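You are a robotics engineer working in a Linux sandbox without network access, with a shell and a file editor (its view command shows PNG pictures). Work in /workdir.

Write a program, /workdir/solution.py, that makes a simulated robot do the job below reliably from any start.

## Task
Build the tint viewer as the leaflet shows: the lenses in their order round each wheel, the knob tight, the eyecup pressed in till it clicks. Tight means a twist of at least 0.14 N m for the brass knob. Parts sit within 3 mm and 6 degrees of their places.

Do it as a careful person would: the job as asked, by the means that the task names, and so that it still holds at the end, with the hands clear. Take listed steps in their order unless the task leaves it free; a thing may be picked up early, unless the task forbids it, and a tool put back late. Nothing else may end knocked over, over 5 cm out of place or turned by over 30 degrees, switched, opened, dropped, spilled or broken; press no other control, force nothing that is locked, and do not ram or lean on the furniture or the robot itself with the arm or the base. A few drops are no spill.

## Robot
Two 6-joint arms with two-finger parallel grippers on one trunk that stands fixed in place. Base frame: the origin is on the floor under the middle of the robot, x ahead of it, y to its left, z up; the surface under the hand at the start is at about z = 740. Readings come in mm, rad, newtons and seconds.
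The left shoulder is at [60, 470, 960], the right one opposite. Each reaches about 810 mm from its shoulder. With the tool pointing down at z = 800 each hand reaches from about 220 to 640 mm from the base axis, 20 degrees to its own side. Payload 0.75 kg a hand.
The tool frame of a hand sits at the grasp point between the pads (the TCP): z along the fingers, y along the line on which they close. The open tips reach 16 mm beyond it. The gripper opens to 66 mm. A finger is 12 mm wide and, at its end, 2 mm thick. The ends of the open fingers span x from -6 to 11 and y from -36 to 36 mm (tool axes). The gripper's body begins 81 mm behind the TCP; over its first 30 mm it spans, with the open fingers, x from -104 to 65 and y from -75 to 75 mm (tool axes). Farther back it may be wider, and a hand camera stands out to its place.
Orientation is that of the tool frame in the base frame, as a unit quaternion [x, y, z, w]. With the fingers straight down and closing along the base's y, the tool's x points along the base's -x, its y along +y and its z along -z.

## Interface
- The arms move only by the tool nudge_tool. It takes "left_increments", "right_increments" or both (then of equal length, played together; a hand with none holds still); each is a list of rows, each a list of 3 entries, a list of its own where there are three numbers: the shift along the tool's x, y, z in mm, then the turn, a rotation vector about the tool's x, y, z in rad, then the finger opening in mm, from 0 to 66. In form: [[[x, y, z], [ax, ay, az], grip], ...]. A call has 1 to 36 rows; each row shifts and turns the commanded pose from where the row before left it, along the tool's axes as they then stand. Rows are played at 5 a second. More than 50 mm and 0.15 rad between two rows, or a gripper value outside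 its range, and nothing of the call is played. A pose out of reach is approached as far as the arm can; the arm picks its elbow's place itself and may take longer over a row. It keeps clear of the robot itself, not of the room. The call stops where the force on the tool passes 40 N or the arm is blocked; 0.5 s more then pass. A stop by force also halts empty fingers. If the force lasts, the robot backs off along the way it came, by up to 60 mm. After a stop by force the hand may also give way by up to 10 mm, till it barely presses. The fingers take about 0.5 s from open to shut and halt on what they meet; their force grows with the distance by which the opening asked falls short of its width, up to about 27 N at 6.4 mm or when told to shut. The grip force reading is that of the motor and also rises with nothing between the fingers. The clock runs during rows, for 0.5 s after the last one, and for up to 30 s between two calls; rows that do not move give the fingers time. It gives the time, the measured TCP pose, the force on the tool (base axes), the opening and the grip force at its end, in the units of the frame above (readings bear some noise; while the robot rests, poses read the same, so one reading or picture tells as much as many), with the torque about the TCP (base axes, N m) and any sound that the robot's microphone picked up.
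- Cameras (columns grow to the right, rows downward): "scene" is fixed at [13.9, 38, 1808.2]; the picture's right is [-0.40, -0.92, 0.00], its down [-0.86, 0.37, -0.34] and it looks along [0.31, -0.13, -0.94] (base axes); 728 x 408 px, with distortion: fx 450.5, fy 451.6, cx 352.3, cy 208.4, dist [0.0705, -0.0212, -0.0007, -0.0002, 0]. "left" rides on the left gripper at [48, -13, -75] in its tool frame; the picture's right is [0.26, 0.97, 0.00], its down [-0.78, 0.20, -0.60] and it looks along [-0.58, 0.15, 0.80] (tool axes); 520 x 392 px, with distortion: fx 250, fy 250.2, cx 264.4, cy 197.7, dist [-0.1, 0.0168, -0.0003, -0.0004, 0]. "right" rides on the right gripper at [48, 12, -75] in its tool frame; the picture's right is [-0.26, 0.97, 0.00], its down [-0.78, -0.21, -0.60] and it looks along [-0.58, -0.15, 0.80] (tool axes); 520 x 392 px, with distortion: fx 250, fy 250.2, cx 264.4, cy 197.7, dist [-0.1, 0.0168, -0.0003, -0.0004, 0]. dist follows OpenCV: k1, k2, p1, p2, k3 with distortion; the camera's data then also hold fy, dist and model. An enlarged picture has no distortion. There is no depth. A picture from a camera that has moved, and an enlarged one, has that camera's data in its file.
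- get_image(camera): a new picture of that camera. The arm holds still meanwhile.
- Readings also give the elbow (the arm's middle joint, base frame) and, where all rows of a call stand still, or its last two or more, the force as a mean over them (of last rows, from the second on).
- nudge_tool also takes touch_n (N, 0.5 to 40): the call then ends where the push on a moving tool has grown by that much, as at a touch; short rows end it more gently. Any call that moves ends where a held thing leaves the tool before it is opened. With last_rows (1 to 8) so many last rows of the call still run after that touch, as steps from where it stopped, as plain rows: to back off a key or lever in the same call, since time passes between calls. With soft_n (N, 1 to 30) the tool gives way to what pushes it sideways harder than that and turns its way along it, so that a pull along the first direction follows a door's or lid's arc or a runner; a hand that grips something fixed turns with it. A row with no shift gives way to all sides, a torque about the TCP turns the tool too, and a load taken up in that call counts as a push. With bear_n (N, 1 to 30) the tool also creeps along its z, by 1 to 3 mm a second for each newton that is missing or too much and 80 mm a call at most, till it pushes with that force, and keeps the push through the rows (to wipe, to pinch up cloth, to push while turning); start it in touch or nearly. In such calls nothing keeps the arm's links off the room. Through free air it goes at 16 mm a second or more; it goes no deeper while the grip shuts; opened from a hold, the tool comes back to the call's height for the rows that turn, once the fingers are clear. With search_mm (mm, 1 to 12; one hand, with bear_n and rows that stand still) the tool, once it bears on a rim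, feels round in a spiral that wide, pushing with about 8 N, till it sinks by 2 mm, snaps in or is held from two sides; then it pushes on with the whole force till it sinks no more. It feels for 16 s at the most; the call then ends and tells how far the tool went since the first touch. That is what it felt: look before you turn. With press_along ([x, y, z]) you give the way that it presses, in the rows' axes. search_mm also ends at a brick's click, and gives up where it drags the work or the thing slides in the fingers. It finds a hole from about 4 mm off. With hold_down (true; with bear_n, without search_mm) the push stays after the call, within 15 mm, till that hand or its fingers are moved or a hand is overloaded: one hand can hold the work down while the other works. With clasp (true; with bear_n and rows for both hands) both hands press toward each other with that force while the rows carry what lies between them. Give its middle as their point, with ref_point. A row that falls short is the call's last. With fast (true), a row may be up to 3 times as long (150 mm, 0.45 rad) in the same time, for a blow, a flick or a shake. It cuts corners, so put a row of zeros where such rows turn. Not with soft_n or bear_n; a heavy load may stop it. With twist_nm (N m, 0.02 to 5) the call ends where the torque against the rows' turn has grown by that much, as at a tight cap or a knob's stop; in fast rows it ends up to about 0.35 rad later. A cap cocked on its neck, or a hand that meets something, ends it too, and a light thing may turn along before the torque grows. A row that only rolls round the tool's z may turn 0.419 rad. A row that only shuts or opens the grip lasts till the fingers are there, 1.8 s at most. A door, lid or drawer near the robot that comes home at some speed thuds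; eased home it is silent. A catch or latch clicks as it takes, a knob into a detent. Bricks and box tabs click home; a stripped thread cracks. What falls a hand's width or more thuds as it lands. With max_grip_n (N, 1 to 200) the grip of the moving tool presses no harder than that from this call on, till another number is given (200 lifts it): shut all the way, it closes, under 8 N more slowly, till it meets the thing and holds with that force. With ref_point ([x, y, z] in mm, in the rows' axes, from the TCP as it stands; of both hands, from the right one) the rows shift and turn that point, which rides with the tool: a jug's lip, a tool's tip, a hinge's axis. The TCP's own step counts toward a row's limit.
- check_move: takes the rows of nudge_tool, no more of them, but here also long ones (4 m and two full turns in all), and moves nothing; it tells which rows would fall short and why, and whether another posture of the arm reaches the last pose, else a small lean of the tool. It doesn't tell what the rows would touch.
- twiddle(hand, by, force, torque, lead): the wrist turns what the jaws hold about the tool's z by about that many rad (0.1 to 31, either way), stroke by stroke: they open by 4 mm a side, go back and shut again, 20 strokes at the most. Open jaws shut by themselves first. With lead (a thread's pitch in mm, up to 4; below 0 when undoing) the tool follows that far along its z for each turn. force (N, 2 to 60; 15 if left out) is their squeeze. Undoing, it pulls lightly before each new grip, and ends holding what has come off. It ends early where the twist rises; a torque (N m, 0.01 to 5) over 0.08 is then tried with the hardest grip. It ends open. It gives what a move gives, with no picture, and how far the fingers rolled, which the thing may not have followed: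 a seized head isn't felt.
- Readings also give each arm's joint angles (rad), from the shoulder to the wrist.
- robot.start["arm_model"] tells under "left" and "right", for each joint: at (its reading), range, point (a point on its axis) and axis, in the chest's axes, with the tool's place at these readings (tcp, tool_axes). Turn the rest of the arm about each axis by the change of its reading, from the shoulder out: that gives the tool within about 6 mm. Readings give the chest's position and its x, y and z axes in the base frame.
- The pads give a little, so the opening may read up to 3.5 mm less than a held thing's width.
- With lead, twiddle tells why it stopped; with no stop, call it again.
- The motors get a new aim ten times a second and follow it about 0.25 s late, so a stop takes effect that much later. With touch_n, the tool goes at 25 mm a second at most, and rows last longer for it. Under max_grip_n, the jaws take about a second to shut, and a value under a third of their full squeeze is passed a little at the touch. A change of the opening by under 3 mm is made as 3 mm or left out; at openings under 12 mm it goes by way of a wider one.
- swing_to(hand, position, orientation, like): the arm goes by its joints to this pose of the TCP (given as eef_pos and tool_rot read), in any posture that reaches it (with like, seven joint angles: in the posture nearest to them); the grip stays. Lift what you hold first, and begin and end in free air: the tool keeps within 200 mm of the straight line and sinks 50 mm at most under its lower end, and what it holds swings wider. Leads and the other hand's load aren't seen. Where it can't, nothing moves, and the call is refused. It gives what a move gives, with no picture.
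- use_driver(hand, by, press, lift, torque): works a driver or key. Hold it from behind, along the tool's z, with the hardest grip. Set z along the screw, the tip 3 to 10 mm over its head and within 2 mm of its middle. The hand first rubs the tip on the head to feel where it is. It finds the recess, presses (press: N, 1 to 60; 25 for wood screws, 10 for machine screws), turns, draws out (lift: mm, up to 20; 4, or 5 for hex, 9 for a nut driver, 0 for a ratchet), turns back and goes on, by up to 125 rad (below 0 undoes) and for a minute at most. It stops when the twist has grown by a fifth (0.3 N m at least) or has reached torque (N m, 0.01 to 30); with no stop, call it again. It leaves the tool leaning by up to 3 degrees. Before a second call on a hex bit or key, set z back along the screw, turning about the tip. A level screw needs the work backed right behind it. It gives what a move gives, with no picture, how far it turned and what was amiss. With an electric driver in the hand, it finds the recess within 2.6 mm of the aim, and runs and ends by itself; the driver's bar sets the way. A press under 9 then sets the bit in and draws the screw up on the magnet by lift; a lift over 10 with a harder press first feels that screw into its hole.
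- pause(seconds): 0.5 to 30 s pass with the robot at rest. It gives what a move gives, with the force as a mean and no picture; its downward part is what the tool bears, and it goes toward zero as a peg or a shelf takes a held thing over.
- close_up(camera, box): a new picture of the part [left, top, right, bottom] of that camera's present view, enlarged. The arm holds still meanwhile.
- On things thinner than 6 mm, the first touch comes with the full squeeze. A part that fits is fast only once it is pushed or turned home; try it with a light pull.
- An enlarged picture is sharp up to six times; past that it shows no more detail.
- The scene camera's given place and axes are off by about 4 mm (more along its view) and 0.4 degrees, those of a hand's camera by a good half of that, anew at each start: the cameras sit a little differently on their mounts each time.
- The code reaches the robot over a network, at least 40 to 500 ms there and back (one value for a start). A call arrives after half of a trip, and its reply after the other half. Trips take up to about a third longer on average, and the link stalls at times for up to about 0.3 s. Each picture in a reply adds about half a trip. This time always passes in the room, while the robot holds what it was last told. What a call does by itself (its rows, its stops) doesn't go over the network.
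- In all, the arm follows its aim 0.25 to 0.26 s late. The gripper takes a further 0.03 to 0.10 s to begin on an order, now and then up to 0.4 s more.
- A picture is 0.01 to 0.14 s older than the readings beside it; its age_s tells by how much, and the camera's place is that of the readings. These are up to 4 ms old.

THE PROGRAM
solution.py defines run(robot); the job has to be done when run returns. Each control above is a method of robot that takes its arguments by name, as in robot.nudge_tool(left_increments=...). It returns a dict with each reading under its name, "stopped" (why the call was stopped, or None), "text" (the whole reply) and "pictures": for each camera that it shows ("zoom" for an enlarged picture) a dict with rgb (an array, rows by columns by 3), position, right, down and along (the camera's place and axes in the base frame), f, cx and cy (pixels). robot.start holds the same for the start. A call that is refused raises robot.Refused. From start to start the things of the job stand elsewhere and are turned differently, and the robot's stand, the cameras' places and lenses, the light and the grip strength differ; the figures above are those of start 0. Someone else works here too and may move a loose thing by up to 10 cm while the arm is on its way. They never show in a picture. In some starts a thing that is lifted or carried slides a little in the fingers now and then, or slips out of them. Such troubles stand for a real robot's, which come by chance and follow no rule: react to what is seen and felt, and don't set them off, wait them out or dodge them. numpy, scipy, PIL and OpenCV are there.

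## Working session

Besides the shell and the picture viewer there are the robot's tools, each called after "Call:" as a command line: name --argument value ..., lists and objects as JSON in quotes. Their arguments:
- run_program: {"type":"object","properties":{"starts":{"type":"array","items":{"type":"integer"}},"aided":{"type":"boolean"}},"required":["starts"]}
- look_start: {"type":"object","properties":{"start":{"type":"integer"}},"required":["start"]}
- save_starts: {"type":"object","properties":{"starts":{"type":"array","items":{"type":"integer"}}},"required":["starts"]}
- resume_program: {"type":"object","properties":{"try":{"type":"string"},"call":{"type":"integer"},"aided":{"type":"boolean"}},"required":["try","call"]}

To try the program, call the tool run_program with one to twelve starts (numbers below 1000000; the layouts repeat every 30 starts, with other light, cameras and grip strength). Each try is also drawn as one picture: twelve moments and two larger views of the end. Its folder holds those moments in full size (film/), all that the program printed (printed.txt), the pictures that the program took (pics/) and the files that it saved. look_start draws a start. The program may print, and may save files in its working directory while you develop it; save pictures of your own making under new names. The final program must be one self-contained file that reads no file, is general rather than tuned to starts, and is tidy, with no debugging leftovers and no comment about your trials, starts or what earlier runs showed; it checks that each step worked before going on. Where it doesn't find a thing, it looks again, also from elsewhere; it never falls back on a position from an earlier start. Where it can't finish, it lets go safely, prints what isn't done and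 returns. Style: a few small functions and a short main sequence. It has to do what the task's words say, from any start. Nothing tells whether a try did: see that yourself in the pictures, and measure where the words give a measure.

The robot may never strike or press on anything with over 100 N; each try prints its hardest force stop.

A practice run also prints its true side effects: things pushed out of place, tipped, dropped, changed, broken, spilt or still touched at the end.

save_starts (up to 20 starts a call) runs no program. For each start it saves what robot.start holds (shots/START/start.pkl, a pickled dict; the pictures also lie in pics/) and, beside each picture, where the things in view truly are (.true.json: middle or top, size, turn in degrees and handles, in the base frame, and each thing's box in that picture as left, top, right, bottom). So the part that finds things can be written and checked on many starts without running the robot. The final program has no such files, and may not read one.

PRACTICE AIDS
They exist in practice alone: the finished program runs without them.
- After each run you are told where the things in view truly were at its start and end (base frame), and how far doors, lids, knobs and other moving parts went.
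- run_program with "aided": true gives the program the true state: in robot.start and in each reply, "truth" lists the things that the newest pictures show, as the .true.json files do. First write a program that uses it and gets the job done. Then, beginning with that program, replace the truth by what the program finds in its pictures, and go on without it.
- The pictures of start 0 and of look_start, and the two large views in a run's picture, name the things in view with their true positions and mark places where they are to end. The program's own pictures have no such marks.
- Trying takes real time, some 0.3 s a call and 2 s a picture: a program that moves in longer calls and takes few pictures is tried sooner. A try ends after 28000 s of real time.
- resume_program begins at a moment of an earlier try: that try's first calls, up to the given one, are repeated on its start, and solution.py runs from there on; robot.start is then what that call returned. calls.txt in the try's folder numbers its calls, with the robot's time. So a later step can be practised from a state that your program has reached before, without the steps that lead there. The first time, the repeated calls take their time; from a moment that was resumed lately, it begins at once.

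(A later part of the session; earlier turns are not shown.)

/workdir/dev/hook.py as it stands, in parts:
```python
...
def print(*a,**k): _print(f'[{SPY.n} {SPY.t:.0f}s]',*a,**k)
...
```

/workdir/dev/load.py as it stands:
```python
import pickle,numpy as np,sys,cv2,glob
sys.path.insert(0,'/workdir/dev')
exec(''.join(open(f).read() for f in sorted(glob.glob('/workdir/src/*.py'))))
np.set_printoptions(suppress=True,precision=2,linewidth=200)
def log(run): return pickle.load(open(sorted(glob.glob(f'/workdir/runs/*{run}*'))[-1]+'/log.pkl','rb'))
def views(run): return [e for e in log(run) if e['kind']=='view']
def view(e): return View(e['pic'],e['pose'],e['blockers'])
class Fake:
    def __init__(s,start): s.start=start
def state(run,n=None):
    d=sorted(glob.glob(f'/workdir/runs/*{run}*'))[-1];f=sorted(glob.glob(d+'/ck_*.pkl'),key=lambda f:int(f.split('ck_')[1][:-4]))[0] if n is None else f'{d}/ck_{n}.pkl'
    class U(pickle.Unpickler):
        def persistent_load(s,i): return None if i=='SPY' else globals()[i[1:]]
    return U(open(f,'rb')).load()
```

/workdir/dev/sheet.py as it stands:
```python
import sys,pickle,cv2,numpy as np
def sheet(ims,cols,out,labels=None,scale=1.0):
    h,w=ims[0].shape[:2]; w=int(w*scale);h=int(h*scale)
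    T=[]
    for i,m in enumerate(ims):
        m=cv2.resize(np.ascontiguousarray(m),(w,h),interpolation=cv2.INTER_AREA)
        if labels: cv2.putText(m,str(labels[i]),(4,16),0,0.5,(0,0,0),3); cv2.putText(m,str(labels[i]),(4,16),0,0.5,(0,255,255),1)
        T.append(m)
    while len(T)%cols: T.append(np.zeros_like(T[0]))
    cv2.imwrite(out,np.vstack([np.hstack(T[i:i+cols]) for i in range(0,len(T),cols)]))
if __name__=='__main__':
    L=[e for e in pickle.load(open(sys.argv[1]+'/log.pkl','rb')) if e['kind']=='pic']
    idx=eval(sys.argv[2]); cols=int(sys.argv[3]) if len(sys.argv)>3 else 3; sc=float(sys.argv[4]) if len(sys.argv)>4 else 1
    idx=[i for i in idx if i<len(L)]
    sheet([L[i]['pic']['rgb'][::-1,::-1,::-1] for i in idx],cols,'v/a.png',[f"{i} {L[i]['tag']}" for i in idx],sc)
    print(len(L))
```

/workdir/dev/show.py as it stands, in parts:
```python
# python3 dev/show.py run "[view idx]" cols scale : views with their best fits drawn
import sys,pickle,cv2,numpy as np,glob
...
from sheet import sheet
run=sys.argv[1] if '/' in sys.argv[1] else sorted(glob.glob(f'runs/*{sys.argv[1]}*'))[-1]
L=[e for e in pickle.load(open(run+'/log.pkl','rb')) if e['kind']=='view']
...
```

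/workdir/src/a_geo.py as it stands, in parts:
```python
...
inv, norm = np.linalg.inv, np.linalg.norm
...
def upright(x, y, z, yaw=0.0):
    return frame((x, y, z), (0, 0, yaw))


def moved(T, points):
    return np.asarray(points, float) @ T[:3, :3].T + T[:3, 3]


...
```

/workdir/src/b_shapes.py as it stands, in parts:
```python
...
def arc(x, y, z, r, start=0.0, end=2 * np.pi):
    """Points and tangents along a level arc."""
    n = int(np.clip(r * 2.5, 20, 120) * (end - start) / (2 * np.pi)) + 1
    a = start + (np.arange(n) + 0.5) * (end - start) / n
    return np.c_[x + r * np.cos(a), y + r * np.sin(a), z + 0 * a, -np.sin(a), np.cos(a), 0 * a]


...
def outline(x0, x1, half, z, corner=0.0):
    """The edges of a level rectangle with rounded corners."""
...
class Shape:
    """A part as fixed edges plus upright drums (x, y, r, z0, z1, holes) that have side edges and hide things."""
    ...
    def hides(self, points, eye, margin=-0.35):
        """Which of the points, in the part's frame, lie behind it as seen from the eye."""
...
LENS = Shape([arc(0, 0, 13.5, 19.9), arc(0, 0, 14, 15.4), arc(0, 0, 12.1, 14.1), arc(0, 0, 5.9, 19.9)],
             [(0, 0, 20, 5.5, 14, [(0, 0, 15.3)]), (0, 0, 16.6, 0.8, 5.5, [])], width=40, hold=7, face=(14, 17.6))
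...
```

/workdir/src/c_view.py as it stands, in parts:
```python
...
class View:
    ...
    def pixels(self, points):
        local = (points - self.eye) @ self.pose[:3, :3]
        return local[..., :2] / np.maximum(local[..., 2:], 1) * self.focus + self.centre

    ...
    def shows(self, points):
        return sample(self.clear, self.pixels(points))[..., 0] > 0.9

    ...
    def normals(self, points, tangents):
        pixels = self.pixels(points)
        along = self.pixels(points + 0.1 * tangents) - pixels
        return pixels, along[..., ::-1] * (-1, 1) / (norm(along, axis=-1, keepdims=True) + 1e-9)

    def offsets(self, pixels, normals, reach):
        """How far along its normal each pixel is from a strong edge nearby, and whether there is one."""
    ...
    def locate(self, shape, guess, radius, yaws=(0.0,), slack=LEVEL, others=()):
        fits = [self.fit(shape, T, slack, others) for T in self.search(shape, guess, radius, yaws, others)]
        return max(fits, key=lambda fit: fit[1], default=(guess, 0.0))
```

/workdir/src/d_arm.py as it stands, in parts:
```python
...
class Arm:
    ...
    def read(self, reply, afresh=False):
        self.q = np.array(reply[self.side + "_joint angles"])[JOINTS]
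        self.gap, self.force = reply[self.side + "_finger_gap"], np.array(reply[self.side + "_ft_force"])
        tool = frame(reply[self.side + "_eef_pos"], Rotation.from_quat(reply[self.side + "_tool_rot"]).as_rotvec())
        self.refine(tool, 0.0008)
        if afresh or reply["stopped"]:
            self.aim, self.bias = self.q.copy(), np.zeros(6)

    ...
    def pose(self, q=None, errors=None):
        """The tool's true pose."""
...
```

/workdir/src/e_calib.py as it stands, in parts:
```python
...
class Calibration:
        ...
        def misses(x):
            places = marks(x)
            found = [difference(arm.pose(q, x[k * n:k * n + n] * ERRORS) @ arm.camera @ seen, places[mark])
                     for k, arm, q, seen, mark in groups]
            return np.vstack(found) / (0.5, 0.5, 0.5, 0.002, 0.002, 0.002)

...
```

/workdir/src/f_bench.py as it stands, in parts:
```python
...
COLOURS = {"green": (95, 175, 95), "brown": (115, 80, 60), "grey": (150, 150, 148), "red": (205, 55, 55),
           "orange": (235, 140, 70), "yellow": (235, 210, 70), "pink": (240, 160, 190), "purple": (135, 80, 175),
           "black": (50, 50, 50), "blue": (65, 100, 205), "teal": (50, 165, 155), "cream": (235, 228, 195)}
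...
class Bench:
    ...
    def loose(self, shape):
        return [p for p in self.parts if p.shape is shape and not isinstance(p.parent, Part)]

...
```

Call:
run_program --starts '[1,10,13,18]'

```text
start 1: the program ran to its end; ended at 150 s after 102 calls; force stops 0; side effects: none; picture: runs/018_start1/film.png
truly, at the start (base frame, mm): tint viewer base middle [460.0, -31.0, 787.0], turned 82.0 degrees; white spacer middle [339.0, 134.0, 755.0], turned -90.0 degrees; white spacer middle [409.0, 134.0, 755.0], turned -90.0 degrees; white spacer middle [339.0, -194.0, 755.0], turned -90.0 degrees; lens wheel middle [533.0, 280.0, 754.0], turned -90.0 degrees; red tint lens middle [407.0, -324.0, 752.0], turned -90.0 degrees; orange tint lens middle [337.0, 332.0, 752.0], turned -90.0 degrees; yellow tint lens middle [337.0, -256.0, 752.0], turned -90.0 degrees; green tint lens middle [407.0, 196.0, 752.0], turned -90.0 degrees; brown tint lens middle [337.0, 264.0, 752.0], turned -90.0 degrees; grey tint lens middle [407.0, -392.0, 752.0], turned -90.0 degrees; lens wheel middle [533.0, -340.0, 754.0], turned -90.0 degrees; blue tint lens middle [407.0, 332.0, 752.0], turned -90.0 degrees; teal tint lens middle [337.0, -392.0, 752.0], turned -90.0 degrees; cream tint lens middle [407.0, 264.0, 752.0], turned -90.0 degrees; pink tint lens middle [406.0, -217.0, 752.0], turned -12.0 degrees
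truly, at the end (base frame, mm): tint viewer base middle [460.0, -31.0, 787.0], turned 82.0 degrees; white spacer middle [339.0, 134.0, 755.0], turned -90.0 degrees; white spacer middle [409.0, 134.0, 755.0], turned -90.0 degrees; white spacer middle [339.0, -194.0, 755.0], turned -90.0 degrees; lens wheel middle [533.0, 280.0, 754.0], turned -90.0 degrees; red tint lens middle [407.0, -324.0, 752.0], turned -90.0 degrees; orange tint lens middle [337.0, 332.0, 752.0], turned -90.0 degrees; yellow tint lens middle [337.0, -256.0, 752.0], turned -90.0 degrees; green tint lens middle [407.0, 196.0, 752.0], turned -90.0 degrees; brown tint lens middle [337.0, 264.0, 752.0], turned -90.0 degrees; grey tint lens middle [407.0, -392.0, 752.0], turned -90.0 degrees; lens wheel middle [533.0, -340.0, 754.0], turned -90.0 degrees; blue tint lens middle [407.0, 332.0, 752.0], turned -90.0 degrees; teal tint lens middle [337.0, -392.0, 752.0], turned -90.0 degrees; cream tint lens middle [407.0, 264.0, 752.0], turned -90.0 degrees; pink tint lens middle [406.0, -217.0, 752.0], turned -12.0 degrees
339. -397.  746.] 0 [ 73. 201. 183.]
[100 146s] LENS [ 341. -261.  746.] 0 [251. 243. 106.]
[100 146s] LENS [ 411. -223.  746.] 0 [255. 189. 213.]
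[100 146s] LENS [ 340. -329.  746.] 0 [138.  92. 175.]
[100 146s] KNOB [ 474. -238.  751.] 0 [186. 139.  36.]
[100 146s] SPACER [ 344. -198.  751.] 0 [242. 239. 221.]
[100 146s] LENS [344. 192. 745.] 0 [76. 71. 66.]
[100 146s] EYECUP [ 539. -204.  746.] 0 [71. 67. 62.]
[100 146s] LENS [ 409. -398.  746.] 0 [168. 162. 154.]
[100 146s] LENS [344. 260. 746.] 0 [130.  90.  65.]
[100 146s] ......................................................................................................................................................
[100 146s] ......................................................................................................................................................
[100 146s] ......................................................................................................................................................
[100 146s] ......................................................................................................................................................
[100 146s] ......................................................................................................................................................
[100 146s] ......................................................................................................................................................
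[100 146s] ......................................................................................................................................................
[100 146s] ......................................................................................................................................................
[100 146s] ......................................................................................................................................................
[100 146s] ......................................................................................................................................................
[100 146s] ......................................................................................................................................................
[100 146s] ......................................................................................................................................................
[102 150s] real 136 s, cpu 20 s

start 10: the program ran to its end; ended at 150 s after 98 calls; force stops 0; side effects: none; picture: runs/018_start10/film.png
truly, at the start (base frame, mm): tint viewer base middle [426.0, 21.0, 787.0], turned -179.0 degrees; white spacer middle [289.0, 184.0, 755.0], turned -90.0 degrees; white spacer middle [359.0, 184.0, 755.0], turned -90.0 degrees; white spacer middle [289.0, -144.0, 755.0], turned -90.0 degrees; lens wheel middle [483.0, 330.0, 754.0], turned -90.0 degrees; red tint lens middle [357.0, -274.0, 752.0], turned -90.0 degrees; orange tint lens middle [343.0, 444.0, 747.0], turned -8.0 degrees; yellow tint lens middle [287.0, -206.0, 752.0], turned -90.0 degrees; green tint lens middle [357.0, 246.0, 752.0], turned -90.0 degrees; brown tint lens middle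 [271.0, 322.0, 752.0], turned 53.0 degrees; grey tint lens middle [357.0, -342.0, 752.0], turned -90.0 degrees; lens wheel middle [483.0, -290.0, 754.0], turned -90.0 degrees; blue tint lens middle [357.0, 382.0, 752.0], turned -90.0 degrees; teal tint lens middle [281.0, -355.0, 752.0], turned 7.0 degrees; cream tint lens middle [357.0, 314.0, 752.0], turned -90.0 degrees; pink tint lens middle [357.0, -206.0, 752.0], turned -90.0 degrees
truly, at the end (base frame, mm): tint viewer base middle [426.0, 21.0, 787.0], turned -179.0 degrees; white spacer middle [289.0, 184.0, 755.0], turned -90.0 degrees; white spacer middle [359.0, 184.0, 755.0], turned -90.0 degrees; white spacer middle [289.0, -144.0, 755.0], turned -90.0 degrees; lens wheel middle [483.0, 330.0, 754.0], turned -90.0 degrees; red tint lens middle [357.0, -274.0, 752.0], turned -90.0 degrees; orange tint lens middle [343.0, 444.0, 747.0], turned -8.0 degrees; yellow tint lens middle [287.0, -206.0, 752.0], turned -90.0 degrees; green tint lens middle [357.0, 246.0, 752.0], turned -90.0 degrees; brown tint lens middle [271.0, 322.0, 752.0], turned 53.0 degrees; grey tint lens middle [357.0, -342.0, 752.0], turned -90.0 degrees; lens wheel middle [483.0, -290.0, 754.0], turned -90.0 degrees; blue tint lens middle [357.0, 382.0, 752.0], turned -90.0 degrees; teal tint lens middle [281.0, -355.0, 752.0], turned 7.0 degrees; cream tint lens middle [357.0, 314.0, 752.0], turned -90.0 degrees; pink tint lens middle [357.0, -206.0, 752.0], turned -90.0 degrees
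 144s] SPACER [359. 187. 751.] 0 [233. 235. 236.]
[95 144s] EYECUP [ 431. -146.  746.] 0 [79. 70. 63.]
[95 144s] LENS [ 280. -354.  747.] 0 [ 79. 196. 172.]
[95 144s] LENS [ 357. -272.  746.] 0 [255.  92.  85.]
[95 144s] LENS [ 286. -204.  747.] 0 [255. 255. 140.]
[95 144s] LENS [ 357. -205.  746.] 0 [255. 212. 230.]
[95 144s] LENS [ 287. -272.  746.] 0 [153. 103. 181.]
[95 144s] KNOB [ 359. -143.  751.] 0 [216. 160.  44.]
[95 144s] SPACER [ 289. -142.  751.] 0 [240. 242. 228.]
[95 144s] LENS [ 356. -341.  746.] 0 [178. 168. 154.]
[95 144s] ......................................................................................................................................................
[95 144s] ......................................................................................................................................................
[95 144s] ......................................................................................................................................................
[95 144s] ......................................................................................................................................................
[95 144s] ......................................................................................................................................................
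[95 144s] ......................................................................................................................................................
[95 144s] ......................................................................................................................................................
[95 144s] ......................................................................................................................................................
[95 144s] ......................................................................................................................................................
[95 144s] ......................................................................................................................................................
[95 144s] ......................................................................................................................................................
[95 144s] ......................................................................................................................................................
[98 150s] real 134 s, cpu 20 s

start 13: the program ran to its end; ended at 189 s after 100 calls; force stops 0; side effects: none; picture: runs/018_start13/film.png
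truly, at the start (base frame, mm): tint viewer base middle [500.0, 23.0, 787.0], turned -84.0 degrees; white spacer middle [339.0, 184.0, 755.0], turned -90.0 degrees; white spacer middle [409.0, 184.0, 755.0], turned -90.0 degrees; white spacer middle [339.0, -144.0, 755.0], turned -90.0 degrees; lens wheel middle [533.0, 330.0, 754.0], turned -90.0 degrees; red tint lens middle [407.0, -274.0, 752.0], turned -90.0 degrees; orange tint lens middle [337.0, 382.0, 752.0], turned -90.0 degrees; yellow tint lens middle [316.0, -206.0, 752.0], turned 4.0 degrees; green tint lens middle [413.0, 256.0, 752.0], turned 173.0 degrees; brown tint lens middle [337.0, 314.0, 752.0], turned -90.0 degrees; lens wheel middle [533.0, -290.0, 754.0], turned -90.0 degrees; blue tint lens middle [407.0, 382.0, 752.0], turned -90.0 degrees; teal tint lens middle [337.0, -342.0, 752.0], turned -90.0 degrees; cream tint lens middle [407.0, 314.0, 752.0], turned -90.0 degrees; pink tint lens middle [378.0, -202.0, 752.0], turned 92.0 degrees; purple tint lens middle [350.0, -400.0, 749.0], turned -89.0 degrees
truly, at the end (base frame, mm): tint viewer base middle [408.0, 44.0, 787.0], turned -84.0 degrees; white spacer middle [339.0, 184.0, 755.0], turned -90.0 degrees; white spacer middle [409.0, 184.0, 755.0], turned -90.0 degrees; white spacer middle [339.0, -144.0, 755.0], turned -90.0 degrees; lens wheel middle [533.0, 330.0, 754.0], turned -90.0 degrees; red tint lens middle [407.0, -274.0, 752.0], turned -90.0 degrees; orange tint lens middle [337.0, 382.0, 752.0], turned -90.0 degrees; yellow tint lens middle [316.0, -206.0, 752.0], turned 4.0 degrees; green tint lens middle [413.0, 256.0, 752.0], turned 173.0 degrees; brown tint lens middle [337.0, 314.0, 752.0], turned -90.0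 degrees; grey tint lens middle [401.0, -328.0, 752.0], turned -2.0 degrees; lens wheel middle [533.0, -290.0, 754.0], turned -90.0 degrees; blue tint lens middle [407.0, 382.0, 752.0], turned -90.0 degrees; teal tint lens middle [337.0, -342.0, 752.0], turned -90.0 degrees; cream tint lens middle [407.0, 314.0, 752.0], turned -90.0 degrees; pink tint lens middle [378.0, -202.0, 752.0], turned 92.0 degrees
182s] SPACER [338. 185. 751.] 0 [255. 255. 249.]
[97 182s] EYECUP [ 502. -137.  746.] 0 [76. 69. 64.]
[97 182s] LENS [ 408. -264.  746.] 0 [255.  90.  85.]
[97 182s] LENS [ 339. -333.  746.] 0 [ 76. 196. 178.]
[97 182s] LENS [ 315. -197.  746.] 0 [255. 255. 127.]
[97 182s] LENS [ 377. -192.  746.] 0 [246. 190. 212.]
[97 182s] LENS [ 403. -318.  746.] 0 [180. 173. 164.]
[97 182s] KNOB [ 415. -118.  751.] 0 [201. 151.  43.]
[97 182s] SPACER [ 338. -134.  752.] 0 [232. 231. 223.]
[97 182s] LENS [ 353. -390.  744.] 9 [138.  86. 178.]
[97 182s] ......................................................................................................................................................
[97 182s] ......................................................................................................................................................
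[97 182s] ......................................................................................................................................................
[97 182s] ......................................................................................................................................................
[97 182s] ......................................................................................................................................................
[97 182s] ......................................................................................................................................................
[97 182s] ......................................................................................................................................................
[97 182s] ......................................................................................................................................................
[97 182s] ......................................................................................................................................................
[97 182s] ......................................................................................................................................................
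[97 182s] ......................................................................................................................................................
[97 182s] ......................................................................................................................................................
[100 188s] real 153 s, cpu 18 s

start 18: the program ran to its end; ended at 198 s after 116 calls; force stops 0; side effects: none; picture: runs/018_start18/film.png
truly, at the start (base frame, mm): tint viewer base middle [501.0, -114.0, 787.0], turned -83.0 degrees; white spacer middle [389.0, 34.0, 755.0], turned -90.0 degrees; white spacer middle [459.0, 34.0, 755.0], turned -90.0 degrees; white spacer middle [389.0, -294.0, 755.0], turned -90.0 degrees; lens wheel middle [583.0, 180.0, 754.0], turned -90.0 degrees; red tint lens middle [457.0, -424.0, 752.0], turned -90.0 degrees; orange tint lens middle [387.0, 232.0, 752.0], turned -90.0 degrees; yellow tint lens middle [387.0, -356.0, 752.0], turned -90.0 degrees; green tint lens middle [457.0, 96.0, 752.0], turned -90.0 degrees; brown tint lens middle [387.0, 164.0, 752.0], turned -90.0 degrees; grey tint lens middle [457.0, -492.0, 752.0], turned -90.0 degrees; lens wheel middle [583.0, -440.0, 754.0], turned -90.0 degrees; blue tint lens middle [457.0, 232.0, 752.0], turned -90.0 degrees; teal tint lens middle [455.0, -552.0, 747.0], turned 175.0 degrees; cream tint lens middle [457.0, 164.0, 752.0], turned -90.0 degrees; pink tint lens middle [447.0, -300.0, 752.0], turned 75.0 degrees
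truly, at the end (base frame, mm): tint viewer base middle [501.0, -114.0, 787.0], turned -83.0 degrees; white spacer middle [389.0, 34.0, 755.0], turned -90.0 degrees; white spacer middle [459.0, 34.0, 755.0], turned -90.0 degrees; white spacer middle [389.0, -294.0, 755.0], turned -90.0 degrees; lens wheel middle [583.0, 180.0, 754.0], turned -90.0 degrees; red tint lens middle [457.0, -424.0, 752.0], turned -90.0 degrees; orange tint lens middle [387.0, 232.0, 752.0], turned -90.0 degrees; yellow tint lens middle [387.0, -356.0, 752.0], turned -90.0 degrees; green tint lens middle [457.0, 96.0, 752.0], turned -90.0 degrees; brown tint lens middle [387.0, 164.0, 752.0], turned -90.0 degrees; grey tint lens middle [457.0, -492.0, 752.0], turned -90.0 degrees; lens wheel middle [583.0, -440.0, 754.0], turned -90.0 degrees; blue tint lens middle [457.0, 232.0, 752.0], turned -90.0 degrees; teal tint lens middle [455.0, -552.0, 747.0], turned 175.0 degrees; cream tint lens middle [457.0, 164.0, 752.0], turned -90.0 degrees; pink tint lens middle [447.0, -300.0, 752.0], turned 75.0 degrees
9. -449.  746.] 0 [181. 117. 222.]
[114 194s] LENS [ 389. -355.  746.] 0 [245. 246. 139.]
[114 194s] LENS [ 459. -491.  746.] 0 [216. 206. 190.]
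[114 194s] LENS [ 457. -551.  741.] 0 [ 65. 220. 194.]
[114 194s] KNOB [ 512. -328.  751.] 0 [230. 169.  44.]
[114 194s] SPACER [ 391. -292.  751.] 0 [255. 255. 255.]
[114 194s] BRIDGE [599.  37. 755.] 0 [ 92. 146. 211.]
[114 194s] LENS [388.  97. 748.] 0 [103.  94.  84.]
[114 194s] SPACER [391.  35. 752.] 0 [252. 249. 245.]
[114 194s] LENS [387. 166. 748.] 0 [153. 104.  73.]
[114 194s] ......................................................................................................................................................
[114 194s] ......................................................................................................................................................
[114 194s] ......................................................................................................................................................
[114 194s] ......................................................................................................................................................
[114 194s] ......................................................................................................................................................
[114 194s] ......................................................................................................................................................
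[114 194s] ......................................................................................................................................................
[114 194s] ......................................................................................................................................................
[114 194s] ......................................................................................................................................................
[114 194s] ......................................................................................................................................................
[114 194s] ......................................................................................................................................................
[114 194s] ......................................................................................................................................................
[116 198s] real 175 s, cpu 31 s
```

```bash
cd /workdir && python3 - <<'E'
exec(open('/workdir/dev/load.py').read())
from sheet import sheet
L=log('018_start13')
for e in L:
    if e['kind']=='view' and any(f['name']=='BASE' for f in e['fits']):
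        f=max(e['fits'],key=lambda f:f['q']);print(e['n'],round(f['q'],2),f['T'][:3,3],'eye',e['pose'][:3,3].round())
ims=[]
for s in(1,10,13,18):
    ims.append(np.ascontiguousarray(views(f'018_start{s}')[-1]['pic']['rgb'][::-1,::-1,::-1]))
sheet(ims,2,'v/a.png',['1','10','13','18'],1.5)
for s in(1,10,13,18):
    b=state(f'018_start{s}');print(s,b.calibration.misses.round(1))
E
```

```text
14 0.81 [477.98  21.18 754.19] eye [ 334.  104. 1098.]
16 0.82 [478.83  21.8  755.11] eye [ 348.   34. 1015.]
18 0.27 [480.5   48.48 748.99] eye [421. 187. 943.]
20 0.29 [479.58  52.95 755.02] eye [395.  86. 985.]
33 0.25 [474.11  51.17 764.73] eye [ 423. -116. 1011.]
35 0.19 [450.63  -7.04 755.95] eye [323.  -1. 946.]
37 0.2 [469.58  56.5  756.8 ] eye [384. -52. 975.]
1 [1.6 3.  1.2 1.2 2.5 1.  1.9 1.1 4.1 2.1 1.6 0.9 1.2 1.3 1.3 1.5]
10 [2.7 1.  2.1 1.6 2.  3.3 1.2 3.9 0.7 4.8 3.8 1.5 0.6 1.6 1.3 0.8 2.3]
13 [3.1 1.4 2.1 1.  1.7 1.1 0.4 2.9 1.5 2.3 0.8 1.5]
18 [1.6 3.  1.2 1.2 2.5 1.  1.9 1.1 4.1 2.1 1.6 0.9 1.2 1.3 1.3 1.5]
```

View /workdir/v/a.png

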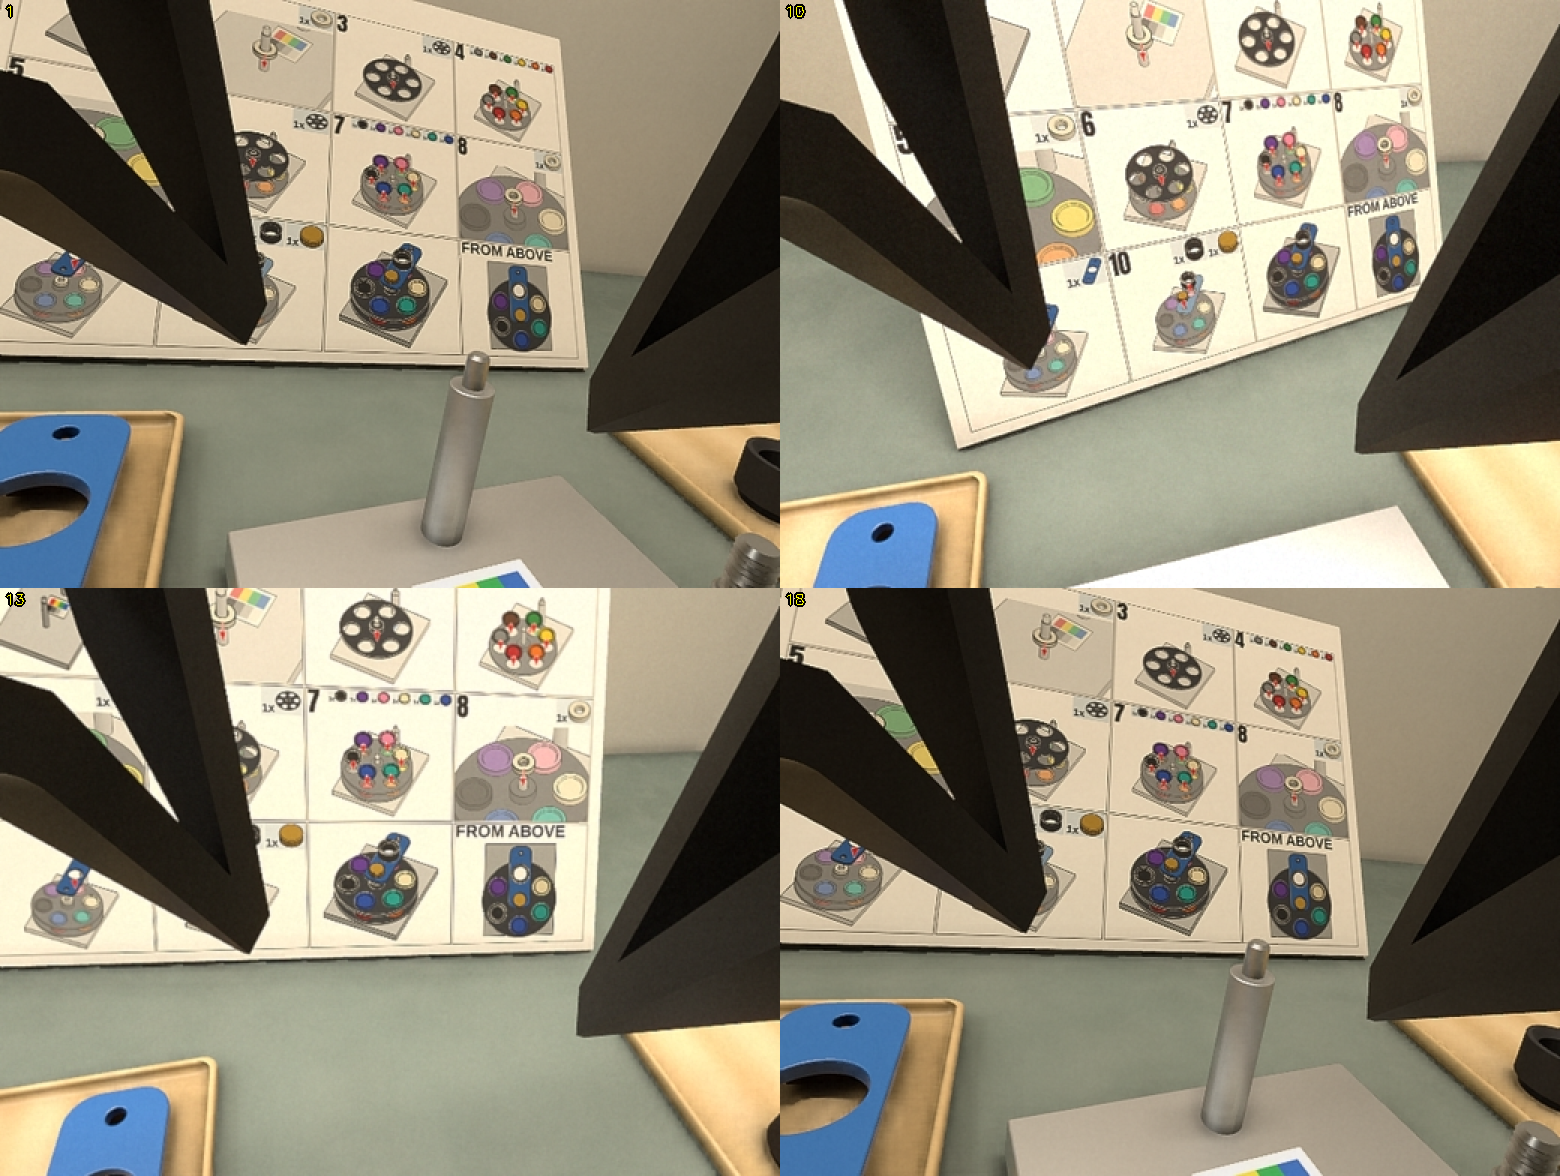

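```bash
cd /workdir && python3 - <<'E'
import re
s=open('dev/load.py').read()
s=s.replace("sorted(glob.glob(f'/workdir/runs/*{run}*'))[-1]","rundir(run)").replace("def log(run)","def rundir(run): return sorted(glob.glob(f'/workdir/runs/*{run}') or glob.glob(f'/workdir/runs/*{run}*'))[-1]\ndef log(run)")
open('dev/load.py','w').write(s)
s=open('dev/show.py').read()
s=s.replace("sorted(glob.glob(f'runs/*{sys.argv[1]}*'))[-1]","sorted(glob.glob(f'runs/*{sys.argv[1]}') or glob.glob(f'runs/*{sys.argv[1]}*'))[-1]")
open('dev/show.py','w').write(s)
E
cat > /tmp/col.py <<'E'
exec(open('/workdir/dev/load.py').read())
import json
D={}
for s in(1,10,13,18):
    b=state(f'018_start{s}');Tr={}
    for f in glob.glob(f'shots/{s}/pics/*.true.json'):
        d=json.load(open(f));L=d if isinstance(d,list) else d.get('things',d)
        for t in L:
            if 'tint lens' in t['name']:Tr[t['name'].split()[0]]=np.array(t['centre'][:2])
    P=b.loose(LENS);names=list(COLOURS)
    C=np.array([[norm(p.colour-np.log(np.array(COLOURS[n])+8.)) for n in names] for p in P])
    for i,j in zip(*linear_sum_assignment(C)):
        n=names[j];ok='?' if n not in Tr else norm(Tr[n]-P[i].pose()[:2,3])<15
        if ok is not '?' and not ok:print('WRONG',s,n)
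        D.setdefault(n,[]).append((np.exp(P[i].colour)-8).round().astype(int).tolist())
for n,v in D.items():print(n,v,np.exp(np.log(np.array(v)+8.).mean(0)).round()-8)
E
python3 /tmp/col.py 2>&1 | grep -v -i warn; python3 dev/show.py 018_start18 | tail -32 | cut -c1-110
```

```text
  if ok is not '?' and not ok:print('WRONG',s,n)
blue [[62, 87, 157], [84, 116, 203], [76, 109, 194], [97, 133, 227]] [ 79. 110. 194.]
green [[79, 152, 83], [93, 173, 92], [105, 205, 107], [114, 210, 111]] [ 97. 183.  98.]
cream [[211, 207, 189], [227, 229, 214], [255, 255, 241], [237, 234, 222]] [232. 231. 216.]
orange [[216, 131, 71], [223, 143, 78], [255, 181, 101], [250, 188, 123]] [235. 159.  91.]
red [[228, 74, 71], [255, 92, 85], [255, 90, 85], [255, 91, 85]] [248.  86.  81.]
teal [[73, 201, 183], [79, 196, 172], [76, 196, 178], [65, 220, 194]] [ 73. 203. 182.]
yellow [[251, 243, 106], [255, 255, 140], [255, 255, 127], [245, 246, 139]] [251. 250. 127.]
pink [[255, 189, 213], [255, 212, 230], [246, 190, 212], [255, 220, 238]] [253. 202. 223.]
purple [[138, 92, 175], [153, 103, 181], [138, 86, 178], [181, 117, 222]] [152.  99. 188.]
black [[76, 71, 66], [95, 88, 80], [75, 69, 62], [103, 94, 84]] [86. 80. 72.]
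grey [[168, 162, 154], [178, 168, 154], [180, 173, 164], [216, 206, 190]] [185. 177. 165.]
brown [[130, 90, 65], [158, 110, 81], [175, 120, 86], [153, 104, 73]] [153. 105.  76.]
22 call 48 {'BRIDGE': 0.66}
23 call 50 {'LENS': 0.9}
24 call 52 {'LENS': 0.95}
25 call 54 {'LENS': 0.96}
26 call 56 {'LENS': 0.94}
27 call 58 {'KNOB': 0.4}
28 call 60 {'SPACER': 0.88}
29 call 62 {'SPACER': 0.42}
30 call 65 {'BRIDGE': 0.33, 'EYECUP': 0.63, 'LENS': 0.74, 'KNOB': 0.71, 'SPACER': 0.78}
31 call 67 {'EYECUP': 0.98}
32 call 69 {'LENS': 0.92}
33 call 71 {'LENS': 0.94}
34 call 73 {'LENS': 0.94}
35 call 75 {'LENS': 0.96}
36 call 77 {'LENS': 0.91}
37 call 79 {'LENS': 0.94}
38 call 81 {'KNOB': 0.9}
39 call 83 {'SPACER': 0.9}
40 call 86 {'BRIDGE': 0.8, 'LENS': 0.59, 'SPACER': 0.84}
41 call 88 {'BRIDGE': 0.67}
42 call 90 {'BRIDGE': 0.67}
43 call 92 {'BRIDGE': 0.72}
44 call 94 {'LENS': 0.93}
45 call 96 {'SPACER': 0.92}
46 call 99 {'LENS': 0.34}
47 call 102 {'LENS': 0.48}
48 call 105 {'LENS': 0.35}
49 call 107 {'LENS': 0.32}
50 call 109 {'LENS': 0.52}
51 call 112 {'LENS': 0.7}
52 call 114 {'LENS': 0.9}
53 call 116 {}
```

```bash
cd /workdir && cat > /tmp/r.py <<'E'
exec(open('/workdir/dev/load.py').read())
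from scipy.optimize import minimize
V=[]
for run in('018_start1','018_start10','018_start13','018_start18'):
    for e in views(run):
        if e['fits'] and all(f['name']=='BRIDGE' for f in e['fits']):
            f=max(e['fits'],key=lambda f:f['q'])
            if f['q']>.6:V.append((view(e),f['T']))
for e in views('017_start0')[15:18]:V.append((view(e),upright(505.5,37,754.5)))
def seg(k,p):
    x0,x1,h,c,zt,zb,r0,r1,r2,zh,hb=p
    return [outline(x0,x1,h,zt,c),outline(x0,x1,h,zb,c),arc(-54,0,6,r0),arc(0,0,zh,r1),arc(43,0,6,r2),arc(0,0,hb,r1)][k]
def mk(p):
    x0,x1,h,c,zt,zb,r0,r1,r2,zh,hb=p;H=[(-54,0,r0),(0,0,r1),(43,0,r2)]
    return Shape([seg(k,p) for k in range(6)],[(x,y,c,0,6,H) for x in np.linspace(x0+c,x1-c,9) for y in(c-h,h-c)],sides=False)
p=np.array([-69.3,56.9,22.9,14.3,5.7,.3,5.1,17.2,4.3,5.9,.6])
for it in range(5):
    sh=mk(p);F=[v.locate(sh,T,3,slack=np.array([9,9,9,.005,.005,.1])) for v,T in V];A=[];b=[];K=[]
    for (v,_),(T,q) in zip(V,F):
        for k in range(6):
            e=seg(k,p);m=~sh.hides(e[:,:3],moved(inv(T),v.eye));m&=v.shows(moved(T,e[:,:3]))
            if not m.any():continue
            px,n=v.normals(moved(T,e[m,:3]),e[m,3:]@T[:3,:3].T);o,f=v.offsets(px,n,3);J=[]
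            for d in np.eye(len(p)):
                e2=seg(k,p+1e-4*d);J.append(((v.pixels(moved(T,e2[m,:3]))-px)*n).sum(1)/1e-4 if len(e2)==len(e) else np.zeros(m.sum()))
            A.append(np.array(J).T*f[:,None]);b.append(np.where(f,o,9));K+=[k]*m.sum()
    A=np.vstack(A);b=np.concatenate(b);K=np.array(K);x=np.zeros(len(p))
    for j in range(10):
        w=1/(1+((b-A@x)/.6)**2);x=np.linalg.solve(A.T@(A*w[:,None])+np.eye(len(p))*5,A.T@(w*b))
    p=p+x;print(p,[round(float(q),2) for T,q in F],[round(float((abs(b-A@x)[K==k]<.6).mean()),2) for k in range(6)])
print([round(T[2,3],1) for T,q in F])
E
python3 /tmp/r.py
```

```text
[-69.36  56.75  22.83  14.1    5.7    0.3    5.45  17.3    4.4    6.19   0.89] [0.66, 0.65, 0.68, 0.65, 0.66, 0.7, 0.67, 0.66, 0.53, 0.67, 0.62] [0.92, 0.66, 0.68, 0.75, 0.85, 0.79]
[-69.47  56.68  22.81  14.06   5.8    0.41   5.46  17.31   4.4    6.2    0.88] [0.8, 0.79, 0.81, 0.83, 0.81, 0.84, 0.83, 0.84, 0.66, 0.76, 0.53] [0.91, 0.66, 0.75, 0.8, 0.88, 0.81]
[-69.56  56.63  22.8   14.05   5.88   0.51   5.46  17.32   4.4    6.21   0.87] [0.79, 0.78, 0.81, 0.86, 0.85, 0.87, 0.85, 0.84, 0.68, 0.81, 0.55] [0.91, 0.67, 0.83, 0.84, 0.9, 0.82]
[-69.62  56.58  22.8   14.05   5.95   0.58   5.46  17.33   4.4    6.22   0.88] [0.78, 0.79, 0.8, 0.89, 0.85, 0.87, 0.87, 0.85, 0.69, 0.84, 0.57] [0.91, 0.67, 0.87, 0.86, 0.89, 0.84]
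[-69.68  56.54  22.8   14.04   6.01   0.65   5.47  17.33   4.4    6.23   0.89] [0.78, 0.78, 0.78, 0.89, 0.86, 0.91, 0.89, 0.85, 0.66, 0.85, 0.57] [0.9, 0.67, 0.88, 0.88, 0.9, 0.84]
[np.float64(756.5), np.float64(756.0), np.float64(756.0), np.float64(754.8), np.float64(754.8), np.float64(754.9), np.float64(754.8), np.float64(754.8), np.float64(753.7), np.float64(754.6), np.float64(753.5)]
```

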